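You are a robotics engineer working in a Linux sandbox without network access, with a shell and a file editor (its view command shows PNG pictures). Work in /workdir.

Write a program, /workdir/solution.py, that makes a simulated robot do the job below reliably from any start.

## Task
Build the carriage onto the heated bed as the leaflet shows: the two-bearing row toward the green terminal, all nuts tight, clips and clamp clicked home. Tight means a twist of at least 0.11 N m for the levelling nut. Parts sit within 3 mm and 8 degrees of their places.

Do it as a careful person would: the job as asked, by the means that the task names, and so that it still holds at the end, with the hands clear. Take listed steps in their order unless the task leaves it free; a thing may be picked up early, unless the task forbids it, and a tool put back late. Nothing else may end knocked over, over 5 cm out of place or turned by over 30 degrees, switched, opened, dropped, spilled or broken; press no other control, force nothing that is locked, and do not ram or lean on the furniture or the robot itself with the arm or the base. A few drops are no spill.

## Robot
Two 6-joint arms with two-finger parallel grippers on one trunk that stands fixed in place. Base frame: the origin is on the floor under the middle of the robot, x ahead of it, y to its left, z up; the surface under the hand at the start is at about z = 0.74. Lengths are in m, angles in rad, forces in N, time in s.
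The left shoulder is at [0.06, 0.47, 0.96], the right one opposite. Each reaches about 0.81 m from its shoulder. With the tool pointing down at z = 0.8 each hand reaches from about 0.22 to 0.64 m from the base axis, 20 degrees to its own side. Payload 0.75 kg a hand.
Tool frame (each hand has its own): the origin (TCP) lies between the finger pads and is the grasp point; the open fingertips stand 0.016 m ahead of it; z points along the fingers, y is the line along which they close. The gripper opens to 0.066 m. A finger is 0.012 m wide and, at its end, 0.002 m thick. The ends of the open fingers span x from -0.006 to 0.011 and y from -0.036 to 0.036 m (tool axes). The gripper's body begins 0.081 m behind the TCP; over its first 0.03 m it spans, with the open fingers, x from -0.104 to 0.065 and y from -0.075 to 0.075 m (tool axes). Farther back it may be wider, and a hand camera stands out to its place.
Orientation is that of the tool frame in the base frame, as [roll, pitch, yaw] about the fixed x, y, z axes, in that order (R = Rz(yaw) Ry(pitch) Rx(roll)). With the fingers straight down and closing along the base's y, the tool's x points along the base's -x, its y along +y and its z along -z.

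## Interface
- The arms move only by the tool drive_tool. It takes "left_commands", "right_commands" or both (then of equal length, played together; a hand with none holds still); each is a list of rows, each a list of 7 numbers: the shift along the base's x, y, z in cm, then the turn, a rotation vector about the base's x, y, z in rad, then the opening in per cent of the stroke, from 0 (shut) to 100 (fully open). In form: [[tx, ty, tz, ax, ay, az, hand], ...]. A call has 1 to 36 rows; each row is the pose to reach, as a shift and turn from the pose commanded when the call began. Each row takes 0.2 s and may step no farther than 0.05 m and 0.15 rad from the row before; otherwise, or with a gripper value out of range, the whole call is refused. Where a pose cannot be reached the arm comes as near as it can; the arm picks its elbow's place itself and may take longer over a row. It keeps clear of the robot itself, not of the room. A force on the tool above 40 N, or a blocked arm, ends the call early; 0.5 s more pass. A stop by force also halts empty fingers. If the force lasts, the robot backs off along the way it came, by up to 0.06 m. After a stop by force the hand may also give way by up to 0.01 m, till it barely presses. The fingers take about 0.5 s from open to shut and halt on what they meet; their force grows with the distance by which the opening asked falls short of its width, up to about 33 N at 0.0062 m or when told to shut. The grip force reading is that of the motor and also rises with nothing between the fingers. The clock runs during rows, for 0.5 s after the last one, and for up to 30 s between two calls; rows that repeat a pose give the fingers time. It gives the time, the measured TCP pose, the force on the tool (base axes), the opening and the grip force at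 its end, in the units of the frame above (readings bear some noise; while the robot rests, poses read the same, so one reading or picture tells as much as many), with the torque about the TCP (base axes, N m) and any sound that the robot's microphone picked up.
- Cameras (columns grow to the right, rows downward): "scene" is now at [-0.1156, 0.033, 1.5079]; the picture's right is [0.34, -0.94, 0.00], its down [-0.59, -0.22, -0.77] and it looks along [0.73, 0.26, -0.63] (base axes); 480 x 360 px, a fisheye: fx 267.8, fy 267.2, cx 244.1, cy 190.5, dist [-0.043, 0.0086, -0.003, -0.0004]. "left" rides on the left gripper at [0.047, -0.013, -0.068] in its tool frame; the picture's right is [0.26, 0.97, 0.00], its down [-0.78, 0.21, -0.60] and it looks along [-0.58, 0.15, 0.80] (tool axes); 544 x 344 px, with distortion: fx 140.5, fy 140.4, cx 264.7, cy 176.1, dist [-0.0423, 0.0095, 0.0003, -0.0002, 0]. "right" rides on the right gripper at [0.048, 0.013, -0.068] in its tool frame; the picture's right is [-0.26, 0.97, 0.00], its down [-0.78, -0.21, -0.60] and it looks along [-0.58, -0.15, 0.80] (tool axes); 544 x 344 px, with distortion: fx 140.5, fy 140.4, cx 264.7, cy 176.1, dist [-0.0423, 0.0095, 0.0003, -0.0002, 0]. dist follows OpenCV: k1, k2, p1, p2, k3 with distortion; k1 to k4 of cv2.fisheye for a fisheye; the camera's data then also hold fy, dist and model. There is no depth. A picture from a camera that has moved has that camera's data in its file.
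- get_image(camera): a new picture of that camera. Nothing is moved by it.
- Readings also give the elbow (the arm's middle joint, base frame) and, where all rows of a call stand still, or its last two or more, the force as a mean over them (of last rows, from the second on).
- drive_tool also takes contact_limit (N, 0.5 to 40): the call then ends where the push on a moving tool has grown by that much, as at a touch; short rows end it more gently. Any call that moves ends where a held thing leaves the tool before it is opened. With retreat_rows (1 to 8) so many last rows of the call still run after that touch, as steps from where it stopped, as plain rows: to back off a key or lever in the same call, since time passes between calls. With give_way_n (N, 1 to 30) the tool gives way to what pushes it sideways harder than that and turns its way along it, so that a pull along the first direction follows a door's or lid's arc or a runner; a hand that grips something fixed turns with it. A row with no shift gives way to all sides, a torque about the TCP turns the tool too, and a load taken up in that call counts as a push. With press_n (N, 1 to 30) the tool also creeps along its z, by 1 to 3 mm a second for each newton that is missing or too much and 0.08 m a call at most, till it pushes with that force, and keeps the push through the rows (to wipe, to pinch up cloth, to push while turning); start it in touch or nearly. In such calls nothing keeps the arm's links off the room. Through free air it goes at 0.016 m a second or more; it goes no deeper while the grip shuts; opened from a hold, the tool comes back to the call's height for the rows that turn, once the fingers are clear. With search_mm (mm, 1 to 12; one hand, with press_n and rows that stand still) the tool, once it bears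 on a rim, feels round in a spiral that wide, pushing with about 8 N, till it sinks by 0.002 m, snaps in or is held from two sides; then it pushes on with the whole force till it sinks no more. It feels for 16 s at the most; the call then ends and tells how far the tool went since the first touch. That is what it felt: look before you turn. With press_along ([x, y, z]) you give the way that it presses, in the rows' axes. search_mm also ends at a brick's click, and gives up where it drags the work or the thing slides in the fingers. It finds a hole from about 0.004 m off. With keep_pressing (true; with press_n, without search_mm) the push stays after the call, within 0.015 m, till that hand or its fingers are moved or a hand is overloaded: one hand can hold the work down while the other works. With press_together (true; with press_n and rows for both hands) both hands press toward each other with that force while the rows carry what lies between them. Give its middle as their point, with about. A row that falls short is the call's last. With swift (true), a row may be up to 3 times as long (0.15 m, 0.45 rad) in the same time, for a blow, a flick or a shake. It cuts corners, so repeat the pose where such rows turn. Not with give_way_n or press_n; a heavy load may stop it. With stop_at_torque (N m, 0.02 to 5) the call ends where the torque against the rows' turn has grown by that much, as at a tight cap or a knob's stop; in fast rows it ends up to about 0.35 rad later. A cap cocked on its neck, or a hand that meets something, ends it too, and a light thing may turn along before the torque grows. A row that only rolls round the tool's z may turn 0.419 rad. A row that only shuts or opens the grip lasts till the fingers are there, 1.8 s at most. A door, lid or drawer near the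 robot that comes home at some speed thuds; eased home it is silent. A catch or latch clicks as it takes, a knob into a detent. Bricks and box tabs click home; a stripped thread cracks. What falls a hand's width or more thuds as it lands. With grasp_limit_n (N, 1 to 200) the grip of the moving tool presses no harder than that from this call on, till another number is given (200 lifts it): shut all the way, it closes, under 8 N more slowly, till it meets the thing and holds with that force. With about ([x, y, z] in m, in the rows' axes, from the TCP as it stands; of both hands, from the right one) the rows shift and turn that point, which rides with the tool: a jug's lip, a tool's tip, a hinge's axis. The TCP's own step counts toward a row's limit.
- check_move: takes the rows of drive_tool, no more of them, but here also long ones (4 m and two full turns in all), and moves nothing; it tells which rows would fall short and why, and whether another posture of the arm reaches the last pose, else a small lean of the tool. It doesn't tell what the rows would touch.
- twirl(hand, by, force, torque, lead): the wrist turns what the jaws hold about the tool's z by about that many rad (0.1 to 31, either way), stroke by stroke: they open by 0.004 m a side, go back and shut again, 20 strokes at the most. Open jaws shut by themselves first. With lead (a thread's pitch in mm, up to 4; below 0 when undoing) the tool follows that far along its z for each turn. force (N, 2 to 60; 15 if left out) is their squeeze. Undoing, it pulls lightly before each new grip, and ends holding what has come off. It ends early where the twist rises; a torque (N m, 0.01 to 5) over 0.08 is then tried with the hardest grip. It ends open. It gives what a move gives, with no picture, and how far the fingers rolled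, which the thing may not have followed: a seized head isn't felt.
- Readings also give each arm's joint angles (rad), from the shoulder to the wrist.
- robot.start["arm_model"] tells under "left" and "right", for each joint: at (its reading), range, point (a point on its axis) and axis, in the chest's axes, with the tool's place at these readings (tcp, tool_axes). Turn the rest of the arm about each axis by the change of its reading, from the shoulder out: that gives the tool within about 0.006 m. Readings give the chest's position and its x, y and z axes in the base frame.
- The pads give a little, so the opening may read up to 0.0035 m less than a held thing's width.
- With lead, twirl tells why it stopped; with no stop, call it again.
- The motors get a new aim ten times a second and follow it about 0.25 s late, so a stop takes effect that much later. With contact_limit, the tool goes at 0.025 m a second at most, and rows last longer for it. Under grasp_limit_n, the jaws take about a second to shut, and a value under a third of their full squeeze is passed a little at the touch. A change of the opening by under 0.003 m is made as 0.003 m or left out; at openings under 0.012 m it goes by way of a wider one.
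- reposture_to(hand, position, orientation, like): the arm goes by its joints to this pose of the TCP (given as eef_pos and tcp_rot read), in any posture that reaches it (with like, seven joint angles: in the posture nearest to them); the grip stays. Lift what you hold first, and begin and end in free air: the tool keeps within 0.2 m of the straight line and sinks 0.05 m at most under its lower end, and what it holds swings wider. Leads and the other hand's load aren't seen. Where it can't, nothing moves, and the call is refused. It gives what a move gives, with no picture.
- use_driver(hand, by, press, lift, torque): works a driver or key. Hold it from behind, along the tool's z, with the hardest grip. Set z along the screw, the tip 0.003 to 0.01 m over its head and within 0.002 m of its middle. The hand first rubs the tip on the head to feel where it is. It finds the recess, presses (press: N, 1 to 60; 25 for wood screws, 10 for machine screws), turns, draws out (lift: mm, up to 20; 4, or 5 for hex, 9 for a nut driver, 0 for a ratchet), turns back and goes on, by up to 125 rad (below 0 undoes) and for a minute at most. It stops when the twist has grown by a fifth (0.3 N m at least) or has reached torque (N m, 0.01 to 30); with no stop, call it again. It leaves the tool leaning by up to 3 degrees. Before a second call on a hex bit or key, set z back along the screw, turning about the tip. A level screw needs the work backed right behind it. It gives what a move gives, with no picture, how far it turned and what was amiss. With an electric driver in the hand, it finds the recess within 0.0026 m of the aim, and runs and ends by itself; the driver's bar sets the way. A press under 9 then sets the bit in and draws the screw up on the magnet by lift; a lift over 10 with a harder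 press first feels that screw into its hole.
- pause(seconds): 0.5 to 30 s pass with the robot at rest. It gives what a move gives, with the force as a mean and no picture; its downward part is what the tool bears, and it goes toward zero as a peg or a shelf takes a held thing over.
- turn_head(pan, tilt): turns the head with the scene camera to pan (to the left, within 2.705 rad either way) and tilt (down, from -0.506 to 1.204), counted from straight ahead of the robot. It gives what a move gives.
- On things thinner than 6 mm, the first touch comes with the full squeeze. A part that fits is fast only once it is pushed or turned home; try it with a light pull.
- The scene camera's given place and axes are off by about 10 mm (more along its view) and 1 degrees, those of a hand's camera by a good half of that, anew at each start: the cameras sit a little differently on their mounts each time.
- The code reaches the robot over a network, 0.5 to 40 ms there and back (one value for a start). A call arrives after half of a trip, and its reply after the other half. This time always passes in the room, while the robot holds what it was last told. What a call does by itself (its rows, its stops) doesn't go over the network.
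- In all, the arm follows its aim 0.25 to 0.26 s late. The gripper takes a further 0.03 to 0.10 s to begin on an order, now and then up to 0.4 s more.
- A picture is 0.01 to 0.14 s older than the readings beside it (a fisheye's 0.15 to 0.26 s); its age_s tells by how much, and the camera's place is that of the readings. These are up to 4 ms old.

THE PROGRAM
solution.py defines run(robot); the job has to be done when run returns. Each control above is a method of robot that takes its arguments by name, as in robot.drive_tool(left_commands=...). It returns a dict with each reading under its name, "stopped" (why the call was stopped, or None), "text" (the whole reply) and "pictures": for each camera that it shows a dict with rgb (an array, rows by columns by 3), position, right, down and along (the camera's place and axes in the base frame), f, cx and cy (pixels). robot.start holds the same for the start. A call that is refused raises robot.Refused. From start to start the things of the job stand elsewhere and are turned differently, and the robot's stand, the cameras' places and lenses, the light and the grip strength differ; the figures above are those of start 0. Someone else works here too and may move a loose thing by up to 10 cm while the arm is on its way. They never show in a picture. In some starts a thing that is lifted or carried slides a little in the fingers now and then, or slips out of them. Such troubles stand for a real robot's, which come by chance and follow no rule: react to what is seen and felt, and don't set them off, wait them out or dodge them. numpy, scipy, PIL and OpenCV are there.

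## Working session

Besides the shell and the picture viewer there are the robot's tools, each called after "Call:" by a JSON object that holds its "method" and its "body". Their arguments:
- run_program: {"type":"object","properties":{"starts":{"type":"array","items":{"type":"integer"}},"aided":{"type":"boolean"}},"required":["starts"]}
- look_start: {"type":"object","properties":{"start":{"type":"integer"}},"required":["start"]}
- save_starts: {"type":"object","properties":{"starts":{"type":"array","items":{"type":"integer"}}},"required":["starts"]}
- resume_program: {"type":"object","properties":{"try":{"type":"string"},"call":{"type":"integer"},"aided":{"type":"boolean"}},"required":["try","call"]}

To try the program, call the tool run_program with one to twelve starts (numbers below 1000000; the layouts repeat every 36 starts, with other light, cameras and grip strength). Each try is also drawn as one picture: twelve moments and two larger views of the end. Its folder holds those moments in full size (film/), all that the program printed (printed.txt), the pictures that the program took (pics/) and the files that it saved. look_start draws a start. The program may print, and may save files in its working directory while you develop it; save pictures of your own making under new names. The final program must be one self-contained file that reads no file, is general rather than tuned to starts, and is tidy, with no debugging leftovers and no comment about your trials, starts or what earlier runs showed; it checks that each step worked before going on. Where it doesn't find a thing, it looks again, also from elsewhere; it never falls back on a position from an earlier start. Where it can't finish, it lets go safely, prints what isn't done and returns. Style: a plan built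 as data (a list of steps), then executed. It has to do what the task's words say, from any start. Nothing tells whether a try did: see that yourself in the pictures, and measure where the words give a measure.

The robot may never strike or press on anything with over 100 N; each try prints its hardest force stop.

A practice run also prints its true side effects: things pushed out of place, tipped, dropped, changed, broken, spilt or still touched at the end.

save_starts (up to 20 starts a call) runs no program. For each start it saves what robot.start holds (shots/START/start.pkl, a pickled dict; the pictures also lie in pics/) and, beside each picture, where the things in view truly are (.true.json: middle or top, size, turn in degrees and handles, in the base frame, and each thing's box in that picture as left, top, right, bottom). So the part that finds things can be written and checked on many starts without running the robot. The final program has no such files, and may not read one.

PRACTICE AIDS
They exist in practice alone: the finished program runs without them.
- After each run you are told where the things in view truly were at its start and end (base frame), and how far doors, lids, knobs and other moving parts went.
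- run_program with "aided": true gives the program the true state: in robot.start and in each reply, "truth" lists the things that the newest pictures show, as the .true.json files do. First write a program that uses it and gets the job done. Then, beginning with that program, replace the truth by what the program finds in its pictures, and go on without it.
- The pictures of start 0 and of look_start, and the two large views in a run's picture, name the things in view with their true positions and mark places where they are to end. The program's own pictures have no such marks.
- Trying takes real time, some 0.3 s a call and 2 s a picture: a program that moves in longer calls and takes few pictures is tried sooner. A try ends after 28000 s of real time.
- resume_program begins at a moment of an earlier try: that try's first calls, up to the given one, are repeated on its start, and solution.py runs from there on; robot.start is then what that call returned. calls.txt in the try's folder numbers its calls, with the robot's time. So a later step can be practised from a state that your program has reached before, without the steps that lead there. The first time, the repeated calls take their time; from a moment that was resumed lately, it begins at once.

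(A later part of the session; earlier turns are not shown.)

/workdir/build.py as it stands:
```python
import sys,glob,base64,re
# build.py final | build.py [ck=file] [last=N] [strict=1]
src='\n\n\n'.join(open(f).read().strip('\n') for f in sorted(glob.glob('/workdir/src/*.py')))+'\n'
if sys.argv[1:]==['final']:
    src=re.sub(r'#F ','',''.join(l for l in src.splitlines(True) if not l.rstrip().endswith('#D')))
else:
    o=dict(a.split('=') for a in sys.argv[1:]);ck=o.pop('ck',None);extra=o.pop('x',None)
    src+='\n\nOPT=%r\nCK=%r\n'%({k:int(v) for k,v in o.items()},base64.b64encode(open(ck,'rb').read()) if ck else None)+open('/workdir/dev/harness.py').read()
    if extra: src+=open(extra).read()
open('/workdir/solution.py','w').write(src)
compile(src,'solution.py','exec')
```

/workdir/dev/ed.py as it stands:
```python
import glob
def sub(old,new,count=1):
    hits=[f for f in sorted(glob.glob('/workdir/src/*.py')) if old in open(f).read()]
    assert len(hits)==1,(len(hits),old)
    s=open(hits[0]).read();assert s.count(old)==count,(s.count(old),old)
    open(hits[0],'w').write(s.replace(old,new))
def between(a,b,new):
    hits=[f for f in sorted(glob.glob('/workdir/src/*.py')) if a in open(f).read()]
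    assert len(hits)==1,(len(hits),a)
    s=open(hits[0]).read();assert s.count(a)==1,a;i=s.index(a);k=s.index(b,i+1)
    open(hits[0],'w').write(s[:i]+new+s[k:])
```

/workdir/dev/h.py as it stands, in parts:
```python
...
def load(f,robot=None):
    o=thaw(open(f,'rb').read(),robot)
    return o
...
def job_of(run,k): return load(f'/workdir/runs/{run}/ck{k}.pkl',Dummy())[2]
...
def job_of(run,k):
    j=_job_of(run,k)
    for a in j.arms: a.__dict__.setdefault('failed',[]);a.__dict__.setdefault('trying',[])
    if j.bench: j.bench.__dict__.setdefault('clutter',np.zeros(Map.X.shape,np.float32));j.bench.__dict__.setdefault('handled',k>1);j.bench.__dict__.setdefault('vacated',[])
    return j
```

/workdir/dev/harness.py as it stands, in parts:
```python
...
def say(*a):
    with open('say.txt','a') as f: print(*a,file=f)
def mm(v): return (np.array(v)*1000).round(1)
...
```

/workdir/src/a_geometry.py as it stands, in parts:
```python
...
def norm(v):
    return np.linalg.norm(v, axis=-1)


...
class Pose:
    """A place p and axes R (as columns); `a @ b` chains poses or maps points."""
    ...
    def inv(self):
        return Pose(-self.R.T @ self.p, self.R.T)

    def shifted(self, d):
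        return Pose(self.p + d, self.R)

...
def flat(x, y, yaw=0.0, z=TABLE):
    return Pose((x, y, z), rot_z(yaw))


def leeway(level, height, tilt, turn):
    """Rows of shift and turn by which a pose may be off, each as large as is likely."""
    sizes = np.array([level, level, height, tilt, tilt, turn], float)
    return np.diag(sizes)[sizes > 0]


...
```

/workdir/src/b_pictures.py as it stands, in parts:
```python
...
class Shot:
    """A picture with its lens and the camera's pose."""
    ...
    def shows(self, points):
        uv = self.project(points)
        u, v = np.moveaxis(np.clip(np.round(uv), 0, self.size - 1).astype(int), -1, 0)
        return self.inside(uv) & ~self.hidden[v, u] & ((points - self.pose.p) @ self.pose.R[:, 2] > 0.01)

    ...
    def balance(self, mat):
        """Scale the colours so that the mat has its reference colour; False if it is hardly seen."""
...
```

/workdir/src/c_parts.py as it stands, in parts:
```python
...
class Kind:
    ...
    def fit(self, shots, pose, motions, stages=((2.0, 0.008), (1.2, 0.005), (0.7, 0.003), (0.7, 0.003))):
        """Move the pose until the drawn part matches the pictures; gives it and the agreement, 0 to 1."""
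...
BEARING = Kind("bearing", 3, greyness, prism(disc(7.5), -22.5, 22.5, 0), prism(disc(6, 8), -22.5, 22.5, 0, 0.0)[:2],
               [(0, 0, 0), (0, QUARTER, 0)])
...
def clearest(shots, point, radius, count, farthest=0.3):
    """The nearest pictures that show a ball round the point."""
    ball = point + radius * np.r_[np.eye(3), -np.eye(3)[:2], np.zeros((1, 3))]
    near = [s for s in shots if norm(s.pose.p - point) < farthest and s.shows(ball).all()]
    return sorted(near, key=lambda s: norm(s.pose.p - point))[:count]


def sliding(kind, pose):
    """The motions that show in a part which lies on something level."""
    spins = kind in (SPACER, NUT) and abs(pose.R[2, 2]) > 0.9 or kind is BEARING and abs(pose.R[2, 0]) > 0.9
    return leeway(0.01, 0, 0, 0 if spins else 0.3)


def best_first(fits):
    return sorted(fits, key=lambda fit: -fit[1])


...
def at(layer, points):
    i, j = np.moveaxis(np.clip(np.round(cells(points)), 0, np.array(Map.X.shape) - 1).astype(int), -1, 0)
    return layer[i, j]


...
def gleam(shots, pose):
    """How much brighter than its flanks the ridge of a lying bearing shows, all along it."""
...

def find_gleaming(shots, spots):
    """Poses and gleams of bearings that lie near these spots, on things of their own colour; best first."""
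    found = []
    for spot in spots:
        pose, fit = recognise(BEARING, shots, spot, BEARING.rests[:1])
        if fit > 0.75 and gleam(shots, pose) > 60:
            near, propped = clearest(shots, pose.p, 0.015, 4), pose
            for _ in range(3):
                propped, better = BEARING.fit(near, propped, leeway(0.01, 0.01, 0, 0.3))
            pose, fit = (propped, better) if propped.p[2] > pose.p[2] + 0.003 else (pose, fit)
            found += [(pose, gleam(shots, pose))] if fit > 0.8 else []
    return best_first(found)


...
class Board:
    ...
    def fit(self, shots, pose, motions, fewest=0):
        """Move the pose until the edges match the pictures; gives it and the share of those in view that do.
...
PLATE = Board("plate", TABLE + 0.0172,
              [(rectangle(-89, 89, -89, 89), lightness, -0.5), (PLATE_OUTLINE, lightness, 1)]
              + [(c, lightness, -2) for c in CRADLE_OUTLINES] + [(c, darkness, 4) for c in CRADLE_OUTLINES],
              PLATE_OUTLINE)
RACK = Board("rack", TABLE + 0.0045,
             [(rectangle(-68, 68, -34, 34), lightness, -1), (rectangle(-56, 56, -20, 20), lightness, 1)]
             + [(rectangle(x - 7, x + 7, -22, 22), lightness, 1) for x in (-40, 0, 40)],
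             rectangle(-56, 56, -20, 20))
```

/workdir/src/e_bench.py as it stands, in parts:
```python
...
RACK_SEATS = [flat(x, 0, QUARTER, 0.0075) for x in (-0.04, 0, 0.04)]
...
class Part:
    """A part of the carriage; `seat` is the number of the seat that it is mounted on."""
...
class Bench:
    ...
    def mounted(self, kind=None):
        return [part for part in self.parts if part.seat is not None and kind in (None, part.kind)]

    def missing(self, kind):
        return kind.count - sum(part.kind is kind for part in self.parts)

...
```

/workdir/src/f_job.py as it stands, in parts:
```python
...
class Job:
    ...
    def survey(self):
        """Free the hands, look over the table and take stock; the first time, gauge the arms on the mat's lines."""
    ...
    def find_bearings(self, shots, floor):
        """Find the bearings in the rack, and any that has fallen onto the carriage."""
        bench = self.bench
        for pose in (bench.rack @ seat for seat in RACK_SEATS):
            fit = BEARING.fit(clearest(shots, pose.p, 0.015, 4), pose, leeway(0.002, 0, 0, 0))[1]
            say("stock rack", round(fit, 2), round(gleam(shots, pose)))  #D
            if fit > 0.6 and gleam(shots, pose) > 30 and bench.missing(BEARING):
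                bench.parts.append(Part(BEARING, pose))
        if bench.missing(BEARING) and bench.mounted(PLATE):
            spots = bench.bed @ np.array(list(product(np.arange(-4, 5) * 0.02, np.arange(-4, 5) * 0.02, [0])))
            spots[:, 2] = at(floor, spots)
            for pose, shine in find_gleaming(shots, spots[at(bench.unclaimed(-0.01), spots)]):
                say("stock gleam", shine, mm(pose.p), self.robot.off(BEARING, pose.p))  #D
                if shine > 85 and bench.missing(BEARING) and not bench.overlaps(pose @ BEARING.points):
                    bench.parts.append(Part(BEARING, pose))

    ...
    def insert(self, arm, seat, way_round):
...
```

View /workdir/pics/rk.png

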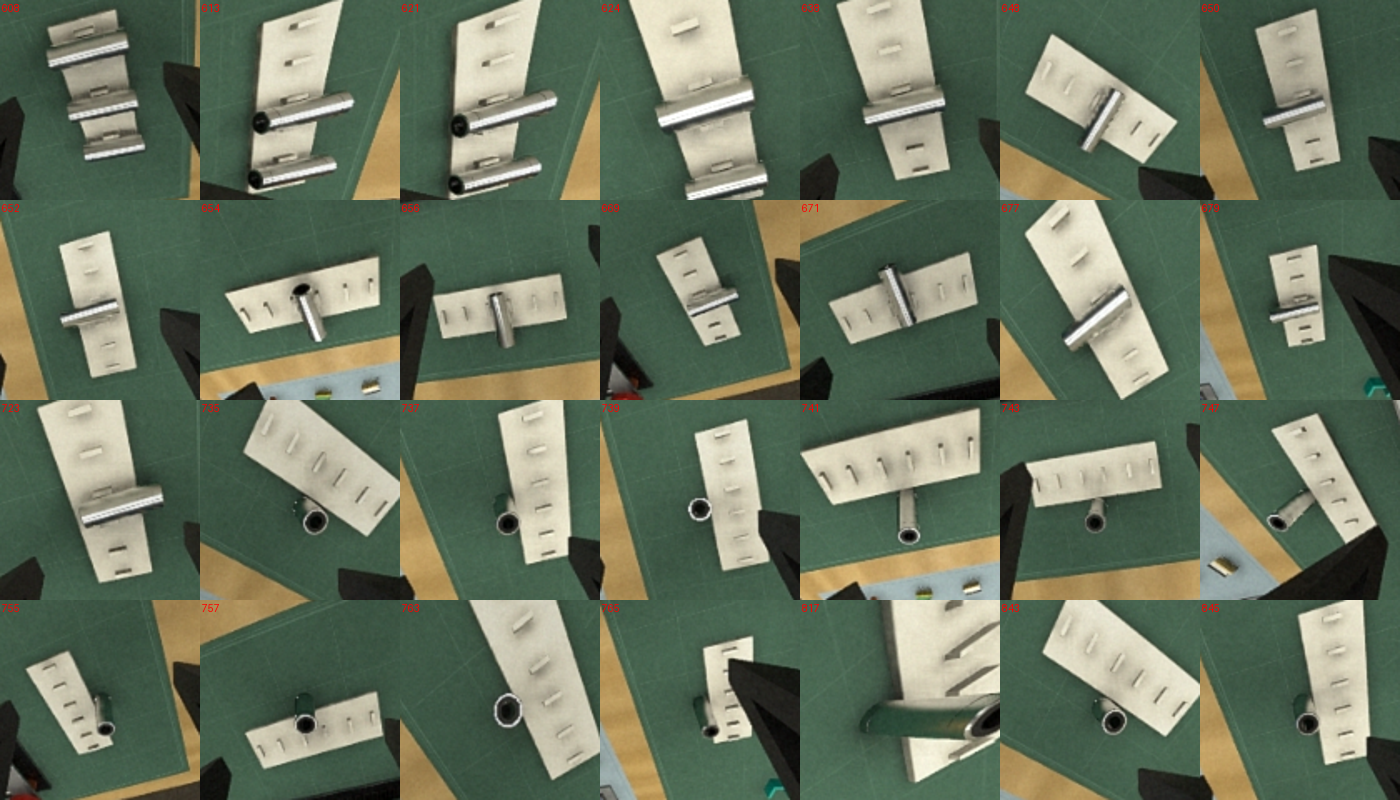

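```bash
cd /workdir; sed -n '/def grasp/,/def let_go/p' src/f_job.py | grep '#D'; cat runs/05[348]_*/say.txt | grep -i "rack" | grep -v "stock\|board" | head -8; cat > dev/rk2.py <<'EOF'
from h import *
import glob,re
from multiprocessing import Pool
def slide(shots,pose):
    out=[BEARING.fit(shots,pose@Pose((d,0,0)),sliding(BEARING,pose)) for d in (0,-0.009,0.009)]
    return [(round(float(f),2),np.round((pose.inv()@p.p)[:2]*1000,1).tolist()) for p,f in out],out
def one(run):
    job=job_of(run,1);S=survey(run);shots=sum(S.values(),[]);bench=job.bench;res=[]
    for sh in shots: sh.balance(bench.mat)
    for seat in RACK_SEATS:
        pose=bench.rack@seat;near=clearest(shots,pose.p,0.015,4)
        f0=BEARING.fit(near,pose,leeway(0.002,0,0,0))[1]
        txt,out=slide(near,pose);p,f=best_first(out)[0]
        res.append((run,round(float(f0),2),round(float(f),2),np.round((pose.inv()@p.p)[:2]*1000,1).tolist(),txt))
    return res
if __name__=='__main__':
    runs=[f.split('/')[-2] for f in sorted(glob.glob('/workdir/runs/05[0348]_*/survey.pkl'))]
    cv2.setNumThreads(1)
    with Pool(2) as p: res=sum(p.map(one,runs,1),[])
    print(len(res),np.percentile([abs(r[3][0]) for r in res],[50,90,97,100]),np.percentile([r[2] for r in res],[0,5,50]))
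    for r in sorted(res,key=lambda r:-abs(r[3][0]))[:8]: print(*r)
EOF
cat > dev/rk3.py <<'EOF'
from rk2 import *
from PIL import Image
mat=flat(0.26,-0.3,0)
for n in (624,626,646,650,652,664,666,669,671,677,679,725):
    f=glob.glob(f'/workdir/runs/071_start198/pics/{n}_right.json')
    if not f: continue
    j=json.load(open(f[0]));j['rgb']=np.array(Image.open(f[0][:-5]+'.png').convert('RGB'));sh=Shot(j);sh.balance(mat)
    best=[]
    for dx,dy in product((-0.012,0,0.012),repeat=2):
        best.append(RACK.fit([sh],flat(0.387+dx,-0.186+dy,0.02,RACK.top),leeway(0.01,0.005,0.03,0.1)))
    rack,share=best_first(best)[0];pose=rack@RACK_SEATS[1]
    print(n,round(share,2),round(float(BEARING.fit([sh],pose,leeway(0.002,0,0,0))[1]),2),slide([sh],pose)[0])
EOF
cd dev; export OMP_NUM_THREADS=1 OPENBLAS_NUM_THREADS=1; time python3 rk3.py; time timeout 150 python3 rk2.py
```

```text
        say(f"[{self.robot.n}] take", kind.name, arm.side, mm(part.pose.p), round(move.cost, 2), "leans", lean_of(move.pick), lean_of(move.place))  #D
        say(f"  [{self.robot.n}] hover", round(fit, 2), mm(pose.p - part.pose.p), self.robot.off(kind, pose.p))  #D
            say("    rack", round(fit, 2), mm(pose.p - part.pose.p), self.robot.off(kind, pose.p))  #D
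            show(arm, goal, "touch")  #D
            show(arm, goal, "bad grip")  #D
    rack 0.56 [-0.2  0.2  0. ] T[-1 -1  0]t90
    rack 0.78 [-0.2  0.4  0. ] T[ 0 -2  0]t90
    rack 0.76 [-0.7 -0.3  0. ] T[-1 -1  0]t90
    rack 0.53 [-0.3 -0.   0. ] T[3 0 0]t90
    rack 0.72 [-0.6 -0.3  0. ] T[3 0 0]t90
    rack 0.83 [-0.5 -0.1  0. ] T[3 0 0]t90
    rack 0.61 [-0.2 -0.1  0. ] T[1 1 0]t90
    rack 0.72 [1.4 0.2 0. ] T[0 1 0]t90
624 0.65 0.9 [(0.91, [0.1, -0.4]), (0.77, [-1.7, -0.3]), (0.88, [0.8, -0.5])]
650 0.89 0.72 [(0.78, [-5.8, -0.4]), (0.85, [-7.7, -0.1]), (0.32, [0.2, 0.8])]
652 0.94 0.76 [(0.79, [-4.5, -0.8]), (0.87, [-8.1, -0.9]), (0.53, [-0.2, -0.4])]
664 0.0 0.0 [(0.0, [0.0, 0.0]), (0.0, [-9.0, 0.0]), (0.0, [9.0, -0.0])]
669 0.89 0.76 [(0.78, [-7.1, -0.1]), (0.78, [-6.4, 0.6]), (0.08, [3.7, -0.5])]
671 0.94 0.87 [(0.91, [-8.5, -0.1]), (0.92, [-8.5, -0.4]), (0.24, [5.7, 0.6])]
677 0.94 0.76 [(0.78, [-5.1, -0.8]), (0.88, [-8.3, -0.8]), (0.28, [1.7, -0.2])]
679 0.75 0.65 [(0.69, [-6.4, 0.9]), (0.65, [-7.2, 0.6]), (0.46, [1.7, 4.6])]
144 [0.2   0.5   0.771 1.   ] [0.81   0.8415 0.9   ]
053_start133 0.85 0.86 [-1.0, -0.3] [(0.85, [-0.2, -1.6]), (0.86, [-1.0, -0.3]), (0.85, [0.1, -0.9])]
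054_start134 0.82 0.84 [-1.0, 0.3] [(0.81, [-0.1, 1.5]), (0.84, [-1.0, 0.3]), (0.78, [1.6, 1.6])]
054_start151 0.88 0.88 [0.9, -0.1] [(0.88, [0.2, 0.3]), (0.87, [-0.1, -0.2]), (0.88, [0.9, -0.1])]
050_start95 0.82 0.83 [-0.8, -0.1] [(0.82, [-0.2, 0.3]), (0.83, [-0.8, -0.1]), (0.74, [2.2, -0.0])]
053_start138 0.84 0.85 [0.8, 1.0] [(0.84, [0.7, 0.8]), (0.81, [-0.6, 0.6]), (0.85, [0.8, 1.0])]
053_start124 0.85 0.84 [-0.7, -1.1] [(0.84, [-0.1, 1.2]), (0.84, [-0.7, -1.1]), (0.75, [3.3, 1.2])]
053_start130 0.87 0.86 [0.7, -0.7] [(0.86, [0.7, -0.7]), (0.81, [-1.1, 0.1]), (0.83, [1.5, 0.2])]
053_start134 0.8 0.83 [-0.7, -0.1] [(0.8, [0.2, 1.1]), (0.83, [-0.7, -0.1]), (0.83, [1.2, 0.1])]
real	0m1.383s
user	0m1.314s
sys	0m0.064s

real	0m31.040s
user	0m56.651s
sys	0m2.984s
```

```bash
cd /workdir; python3 - <<'EOF'
import sys;sys.path.insert(0,'dev')
from ed import *
between('''        """Find the bearings in the rack, and any that has fallen onto the carriage."""''','''            spots[:, 2] = at(floor, spots)''','''        """Find the bearings in the rack's slots, and any that has fallen onto the carriage or across the rack."""
        bench = self.bench
        for pose in filter(None, (find_racked(shots, bench.rack @ seat) for seat in RACK_SEATS)):
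            if bench.missing(BEARING):
                bench.parts.append(Part(BEARING, pose))
        if bench.missing(BEARING) and bench.mounted(PLATE):
            spots = np.concatenate([board @ np.array(list(product(range(-m, m + 1), range(-n, n + 1), [0]))) * 1
                                    for board, m, n in ()] or [np.zeros((0, 3))])
''')
between('''            spots = np.concatenate([board @ np.array(list(product(range(-m''','''            spots[:, 2] = at(floor, spots)''','''            spots = np.r_[bench.bed @ lattice(4, 4), bench.rack @ lattice(3, 1)]
''')
sub('''def find_gleaming(shots, spots):''','''def find_racked(shots, seat):
    """The pose of the bearing in a slot of the rack, or None. One that has fallen back may lie farther along it."""
    near = clearest(shots, seat.p, 0.015, 4)
    guesses = [seat @ Pose((along, 0, 0)) for along in (0, -0.009, 0.009, -0.018, 0.018)]
    slid, better = best_first(BEARING.fit(near, guess, sliding(BEARING, seat)) for guess in guesses)[0]
    fit = BEARING.fit(near, seat, leeway(0.002, 0, 0, 0))[1]
    along, across, _ = np.abs(seat.inv() @ slid.p)
    say("stock rack", round(fit, 2), round(gleam(shots, seat)), round(better, 2), round(gleam(shots, slid)), mm(seat.inv() @ slid.p))  #D
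    if along > 0.003 and across < 0.004 and better > max(fit, 0.75) and gleam(shots, slid) > 30:
        return slid
    return seat if fit > 0.6 and gleam(shots, seat) > 30 else None


def lattice(rows, columns):
    """Points 2 cm apart, that many each way from the origin."""
    return 0.02 * np.array(list(product(range(-rows, rows + 1), range(-columns, columns + 1), [0])))


def find_gleaming(shots, spots):''')
EOF
sed -n '/def find_bearings/,/def claim/p' src/f_job.py; grep -n "__len__\|__bool__" src/*; cat > dev/rk4.py <<'EOF'
from h import *
import glob
from PIL import Image
mat=flat(0.26,-0.3,0);R0=flat(0.387,-0.186,0.02,RACK.top)
def series(lo,hi):
    shots=[]
    for f in glob.glob('/workdir/runs/071_start198/pics/*_right.json'):
        n=int(f.split('/')[-1].split('_')[0])
        if not lo<=n<=hi: continue
        j=json.load(open(f));j['rgb']=np.array(Image.open(f[:-5]+'.png').convert('RGB'));sh=Shot(j)
        if norm(sh.pose.p-R0.p)>0.25 or not sh.shows(R0.p): continue
        sh.balance(mat)
        rack,share=best_first([RACK.fit([sh],R0.shifted([dx,dy,0]),leeway(0.01,0.005,0.03,0.1)) for dx,dy in product((-0.012,0,0.012),repeat=2)])[0]
        if share>0.6 and norm(rack.p-R0.p)<0.03: sh.pose=R0@rack.inv()@sh.pose;shots.append(sh)
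    return shots
for lo,hi in ((1,45),(644,680),(733,766),(840,875),(1230,1266)):
    shots=series(lo,hi);print(lo,len(shots))
    for seat in RACK_SEATS:
        p=find_racked(shots,R0@seat);print('   ->',p and np.round((R0@seat).inv()@p.p*1000,1))
    spots=R0@lattice(3,1);import time;t=time.time()
    print('   gleaming',[(np.round(R0.inv()@p.p*1000),round(g)) for p,g in find_gleaming(shots,spots)],round(time.time()-t,1))
EOF
cd dev; export OMP_NUM_THREADS=1 OPENBLAS_NUM_THREADS=1; time timeout 200 python3 rk4.py
```

```text
    def find_bearings(self, shots, floor):
        """Find the bearings in the rack's slots, and any that has fallen onto the carriage or across the rack."""
        bench = self.bench
        for pose in filter(None, (find_racked(shots, bench.rack @ seat) for seat in RACK_SEATS)):
            if bench.missing(BEARING):
                bench.parts.append(Part(BEARING, pose))
        if bench.missing(BEARING) and bench.mounted(PLATE):
            spots = np.r_[bench.bed @ lattice(4, 4), bench.rack @ lattice(3, 1)]
            spots[:, 2] = at(floor, spots)
            for pose, shine in find_gleaming(shots, spots[at(bench.unclaimed(-0.01), spots)]):
                say("stock gleam", shine, mm(pose.p), self.robot.off(BEARING, pose.p))  #D
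                if shine > 85 and bench.missing(BEARING) and not bench.overlaps(pose @ BEARING.points):
                    bench.parts.append(Part(BEARING, pose))

    def claim(self, kind, found, floor, poorest):
1 10
stock rack 0.93 132 0.93 132 [ 0.1 -0.4  0. ]
   -> [0. 0. 0.]
stock rack 0.89 114 0.89 117 [-0.2 -0.1  0. ]
   -> [0. 0. 0.]
stock rack 0.86 147 0.86 144 [-0.1 -0.4  0. ]
   -> [0. 0. 0.]
   gleaming [(array([41., -0.,  7.]), 145), (array([-40.,  -0.,   7.]), 132), (array([ 0., -0.,  7.]), 115)] 12.1
644 10
stock rack -0.72 5 -0.09 5 [-3.2 -0.4  0. ]
   -> None
stock rack 0.75 114 0.89 128 [-8.5 -0.5  0. ]
   -> [-8.5 -0.5  0. ]
stock rack 0.04 4 0.24 6 [-1.8 -3.4  0. ]
   -> None
   gleaming [(array([ 1., -8.,  7.]), 138), (array([ 0., -9.,  7.]), 129)] 13.8
733 7
stock rack -0.06 5 0.45 4 [-4.   3.2  0. ]
   -> None
stock rack -0.44 3 -0.07 5 [-4.4  0.2  0. ]
   -> None
stock rack -0.18 3 0.25 4 [-0.7 -3.3  0. ]
   -> None
   gleaming [] 15.4
840 7
stock rack -0.13 6 0.16 4 [-3.9  2.   0. ]
   -> None
stock rack -0.18 4 -0.07 4 [-4.9  0.1  0. ]
   -> None
stock rack -0.48 3 -0.39 3 [ 3.7 -0.8  0. ]
   -> None
   gleaming [] 17.1
1230 8
stock rack -0.75 5 -0.08 5 [2.8 0.3 0. ]
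   -> None
stock rack -0.03 5 -0.02 4 [-4.5  0.1  0. ]
   -> None
stock rack -0.3 4 -0.37 3 [ 3.4 -0.9  0. ]
   -> None
   gleaming [] 16.6
real	1m24.544s
user	1m24.368s
sys	0m0.120s
```

```bash
cd /workdir; cp -r src src_bak10; python3 build.py final; diff old/solution_071.py solution.py; awk 'length>120' solution.py | wc -l; grep -c '#D\|#F\|say(' solution.py; python3 -c "import solution; print('ok')"; cp solution.py old/solution_072.py
```

```text
700a701,717
> def find_racked(shots, seat):
>     """The pose of the bearing in a slot of the rack, or None. One that has fallen back may lie farther along it."""
>     near = clearest(shots, seat.p, 0.015, 4)
>     guesses = [seat @ Pose((along, 0, 0)) for along in (0, -0.009, 0.009, -0.018, 0.018)]
>     slid, better = best_first(BEARING.fit(near, guess, sliding(BEARING, seat)) for guess in guesses)[0]
>     fit = BEARING.fit(near, seat, leeway(0.002, 0, 0, 0))[1]
>     along, across, _ = np.abs(seat.inv() @ slid.p)
>     if along > 0.003 and across < 0.004 and better > max(fit, 0.75) and gleam(shots, slid) > 30:
>         return slid
>     return seat if fit > 0.6 and gleam(shots, seat) > 30 else None
> 
> 
> def lattice(rows, columns):
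>     """Points 2 cm apart, that many each way from the origin."""
>     return 0.02 * np.array(list(product(range(-rows, rows + 1), range(-columns, columns + 1), [0])))
> 
> 
1663c1680
<         """Find the bearings in the rack, and any that has fallen onto the carriage."""
---
>         """Find the bearings in the rack's slots, and any that has fallen onto the carriage or across the rack."""
1665,1667c1682,1683
<         for pose in (bench.rack @ seat for seat in RACK_SEATS):
<             fit = BEARING.fit(clearest(shots, pose.p, 0.015, 4), pose, leeway(0.002, 0, 0, 0))[1]
<             if fit > 0.6 and gleam(shots, pose) > 30 and bench.missing(BEARING):
---
>         for pose in filter(None, (find_racked(shots, bench.rack @ seat) for seat in RACK_SEATS)):
>             if bench.missing(BEARING):
1670c1686
<             spots = bench.bed @ np.array(list(product(np.arange(-4, 5) * 0.02, np.arange(-4, 5) * 0.02, [0])))
---
>             spots = np.r_[bench.bed @ lattice(4, 4), bench.rack @ lattice(3, 1)]
0
0
ok
```

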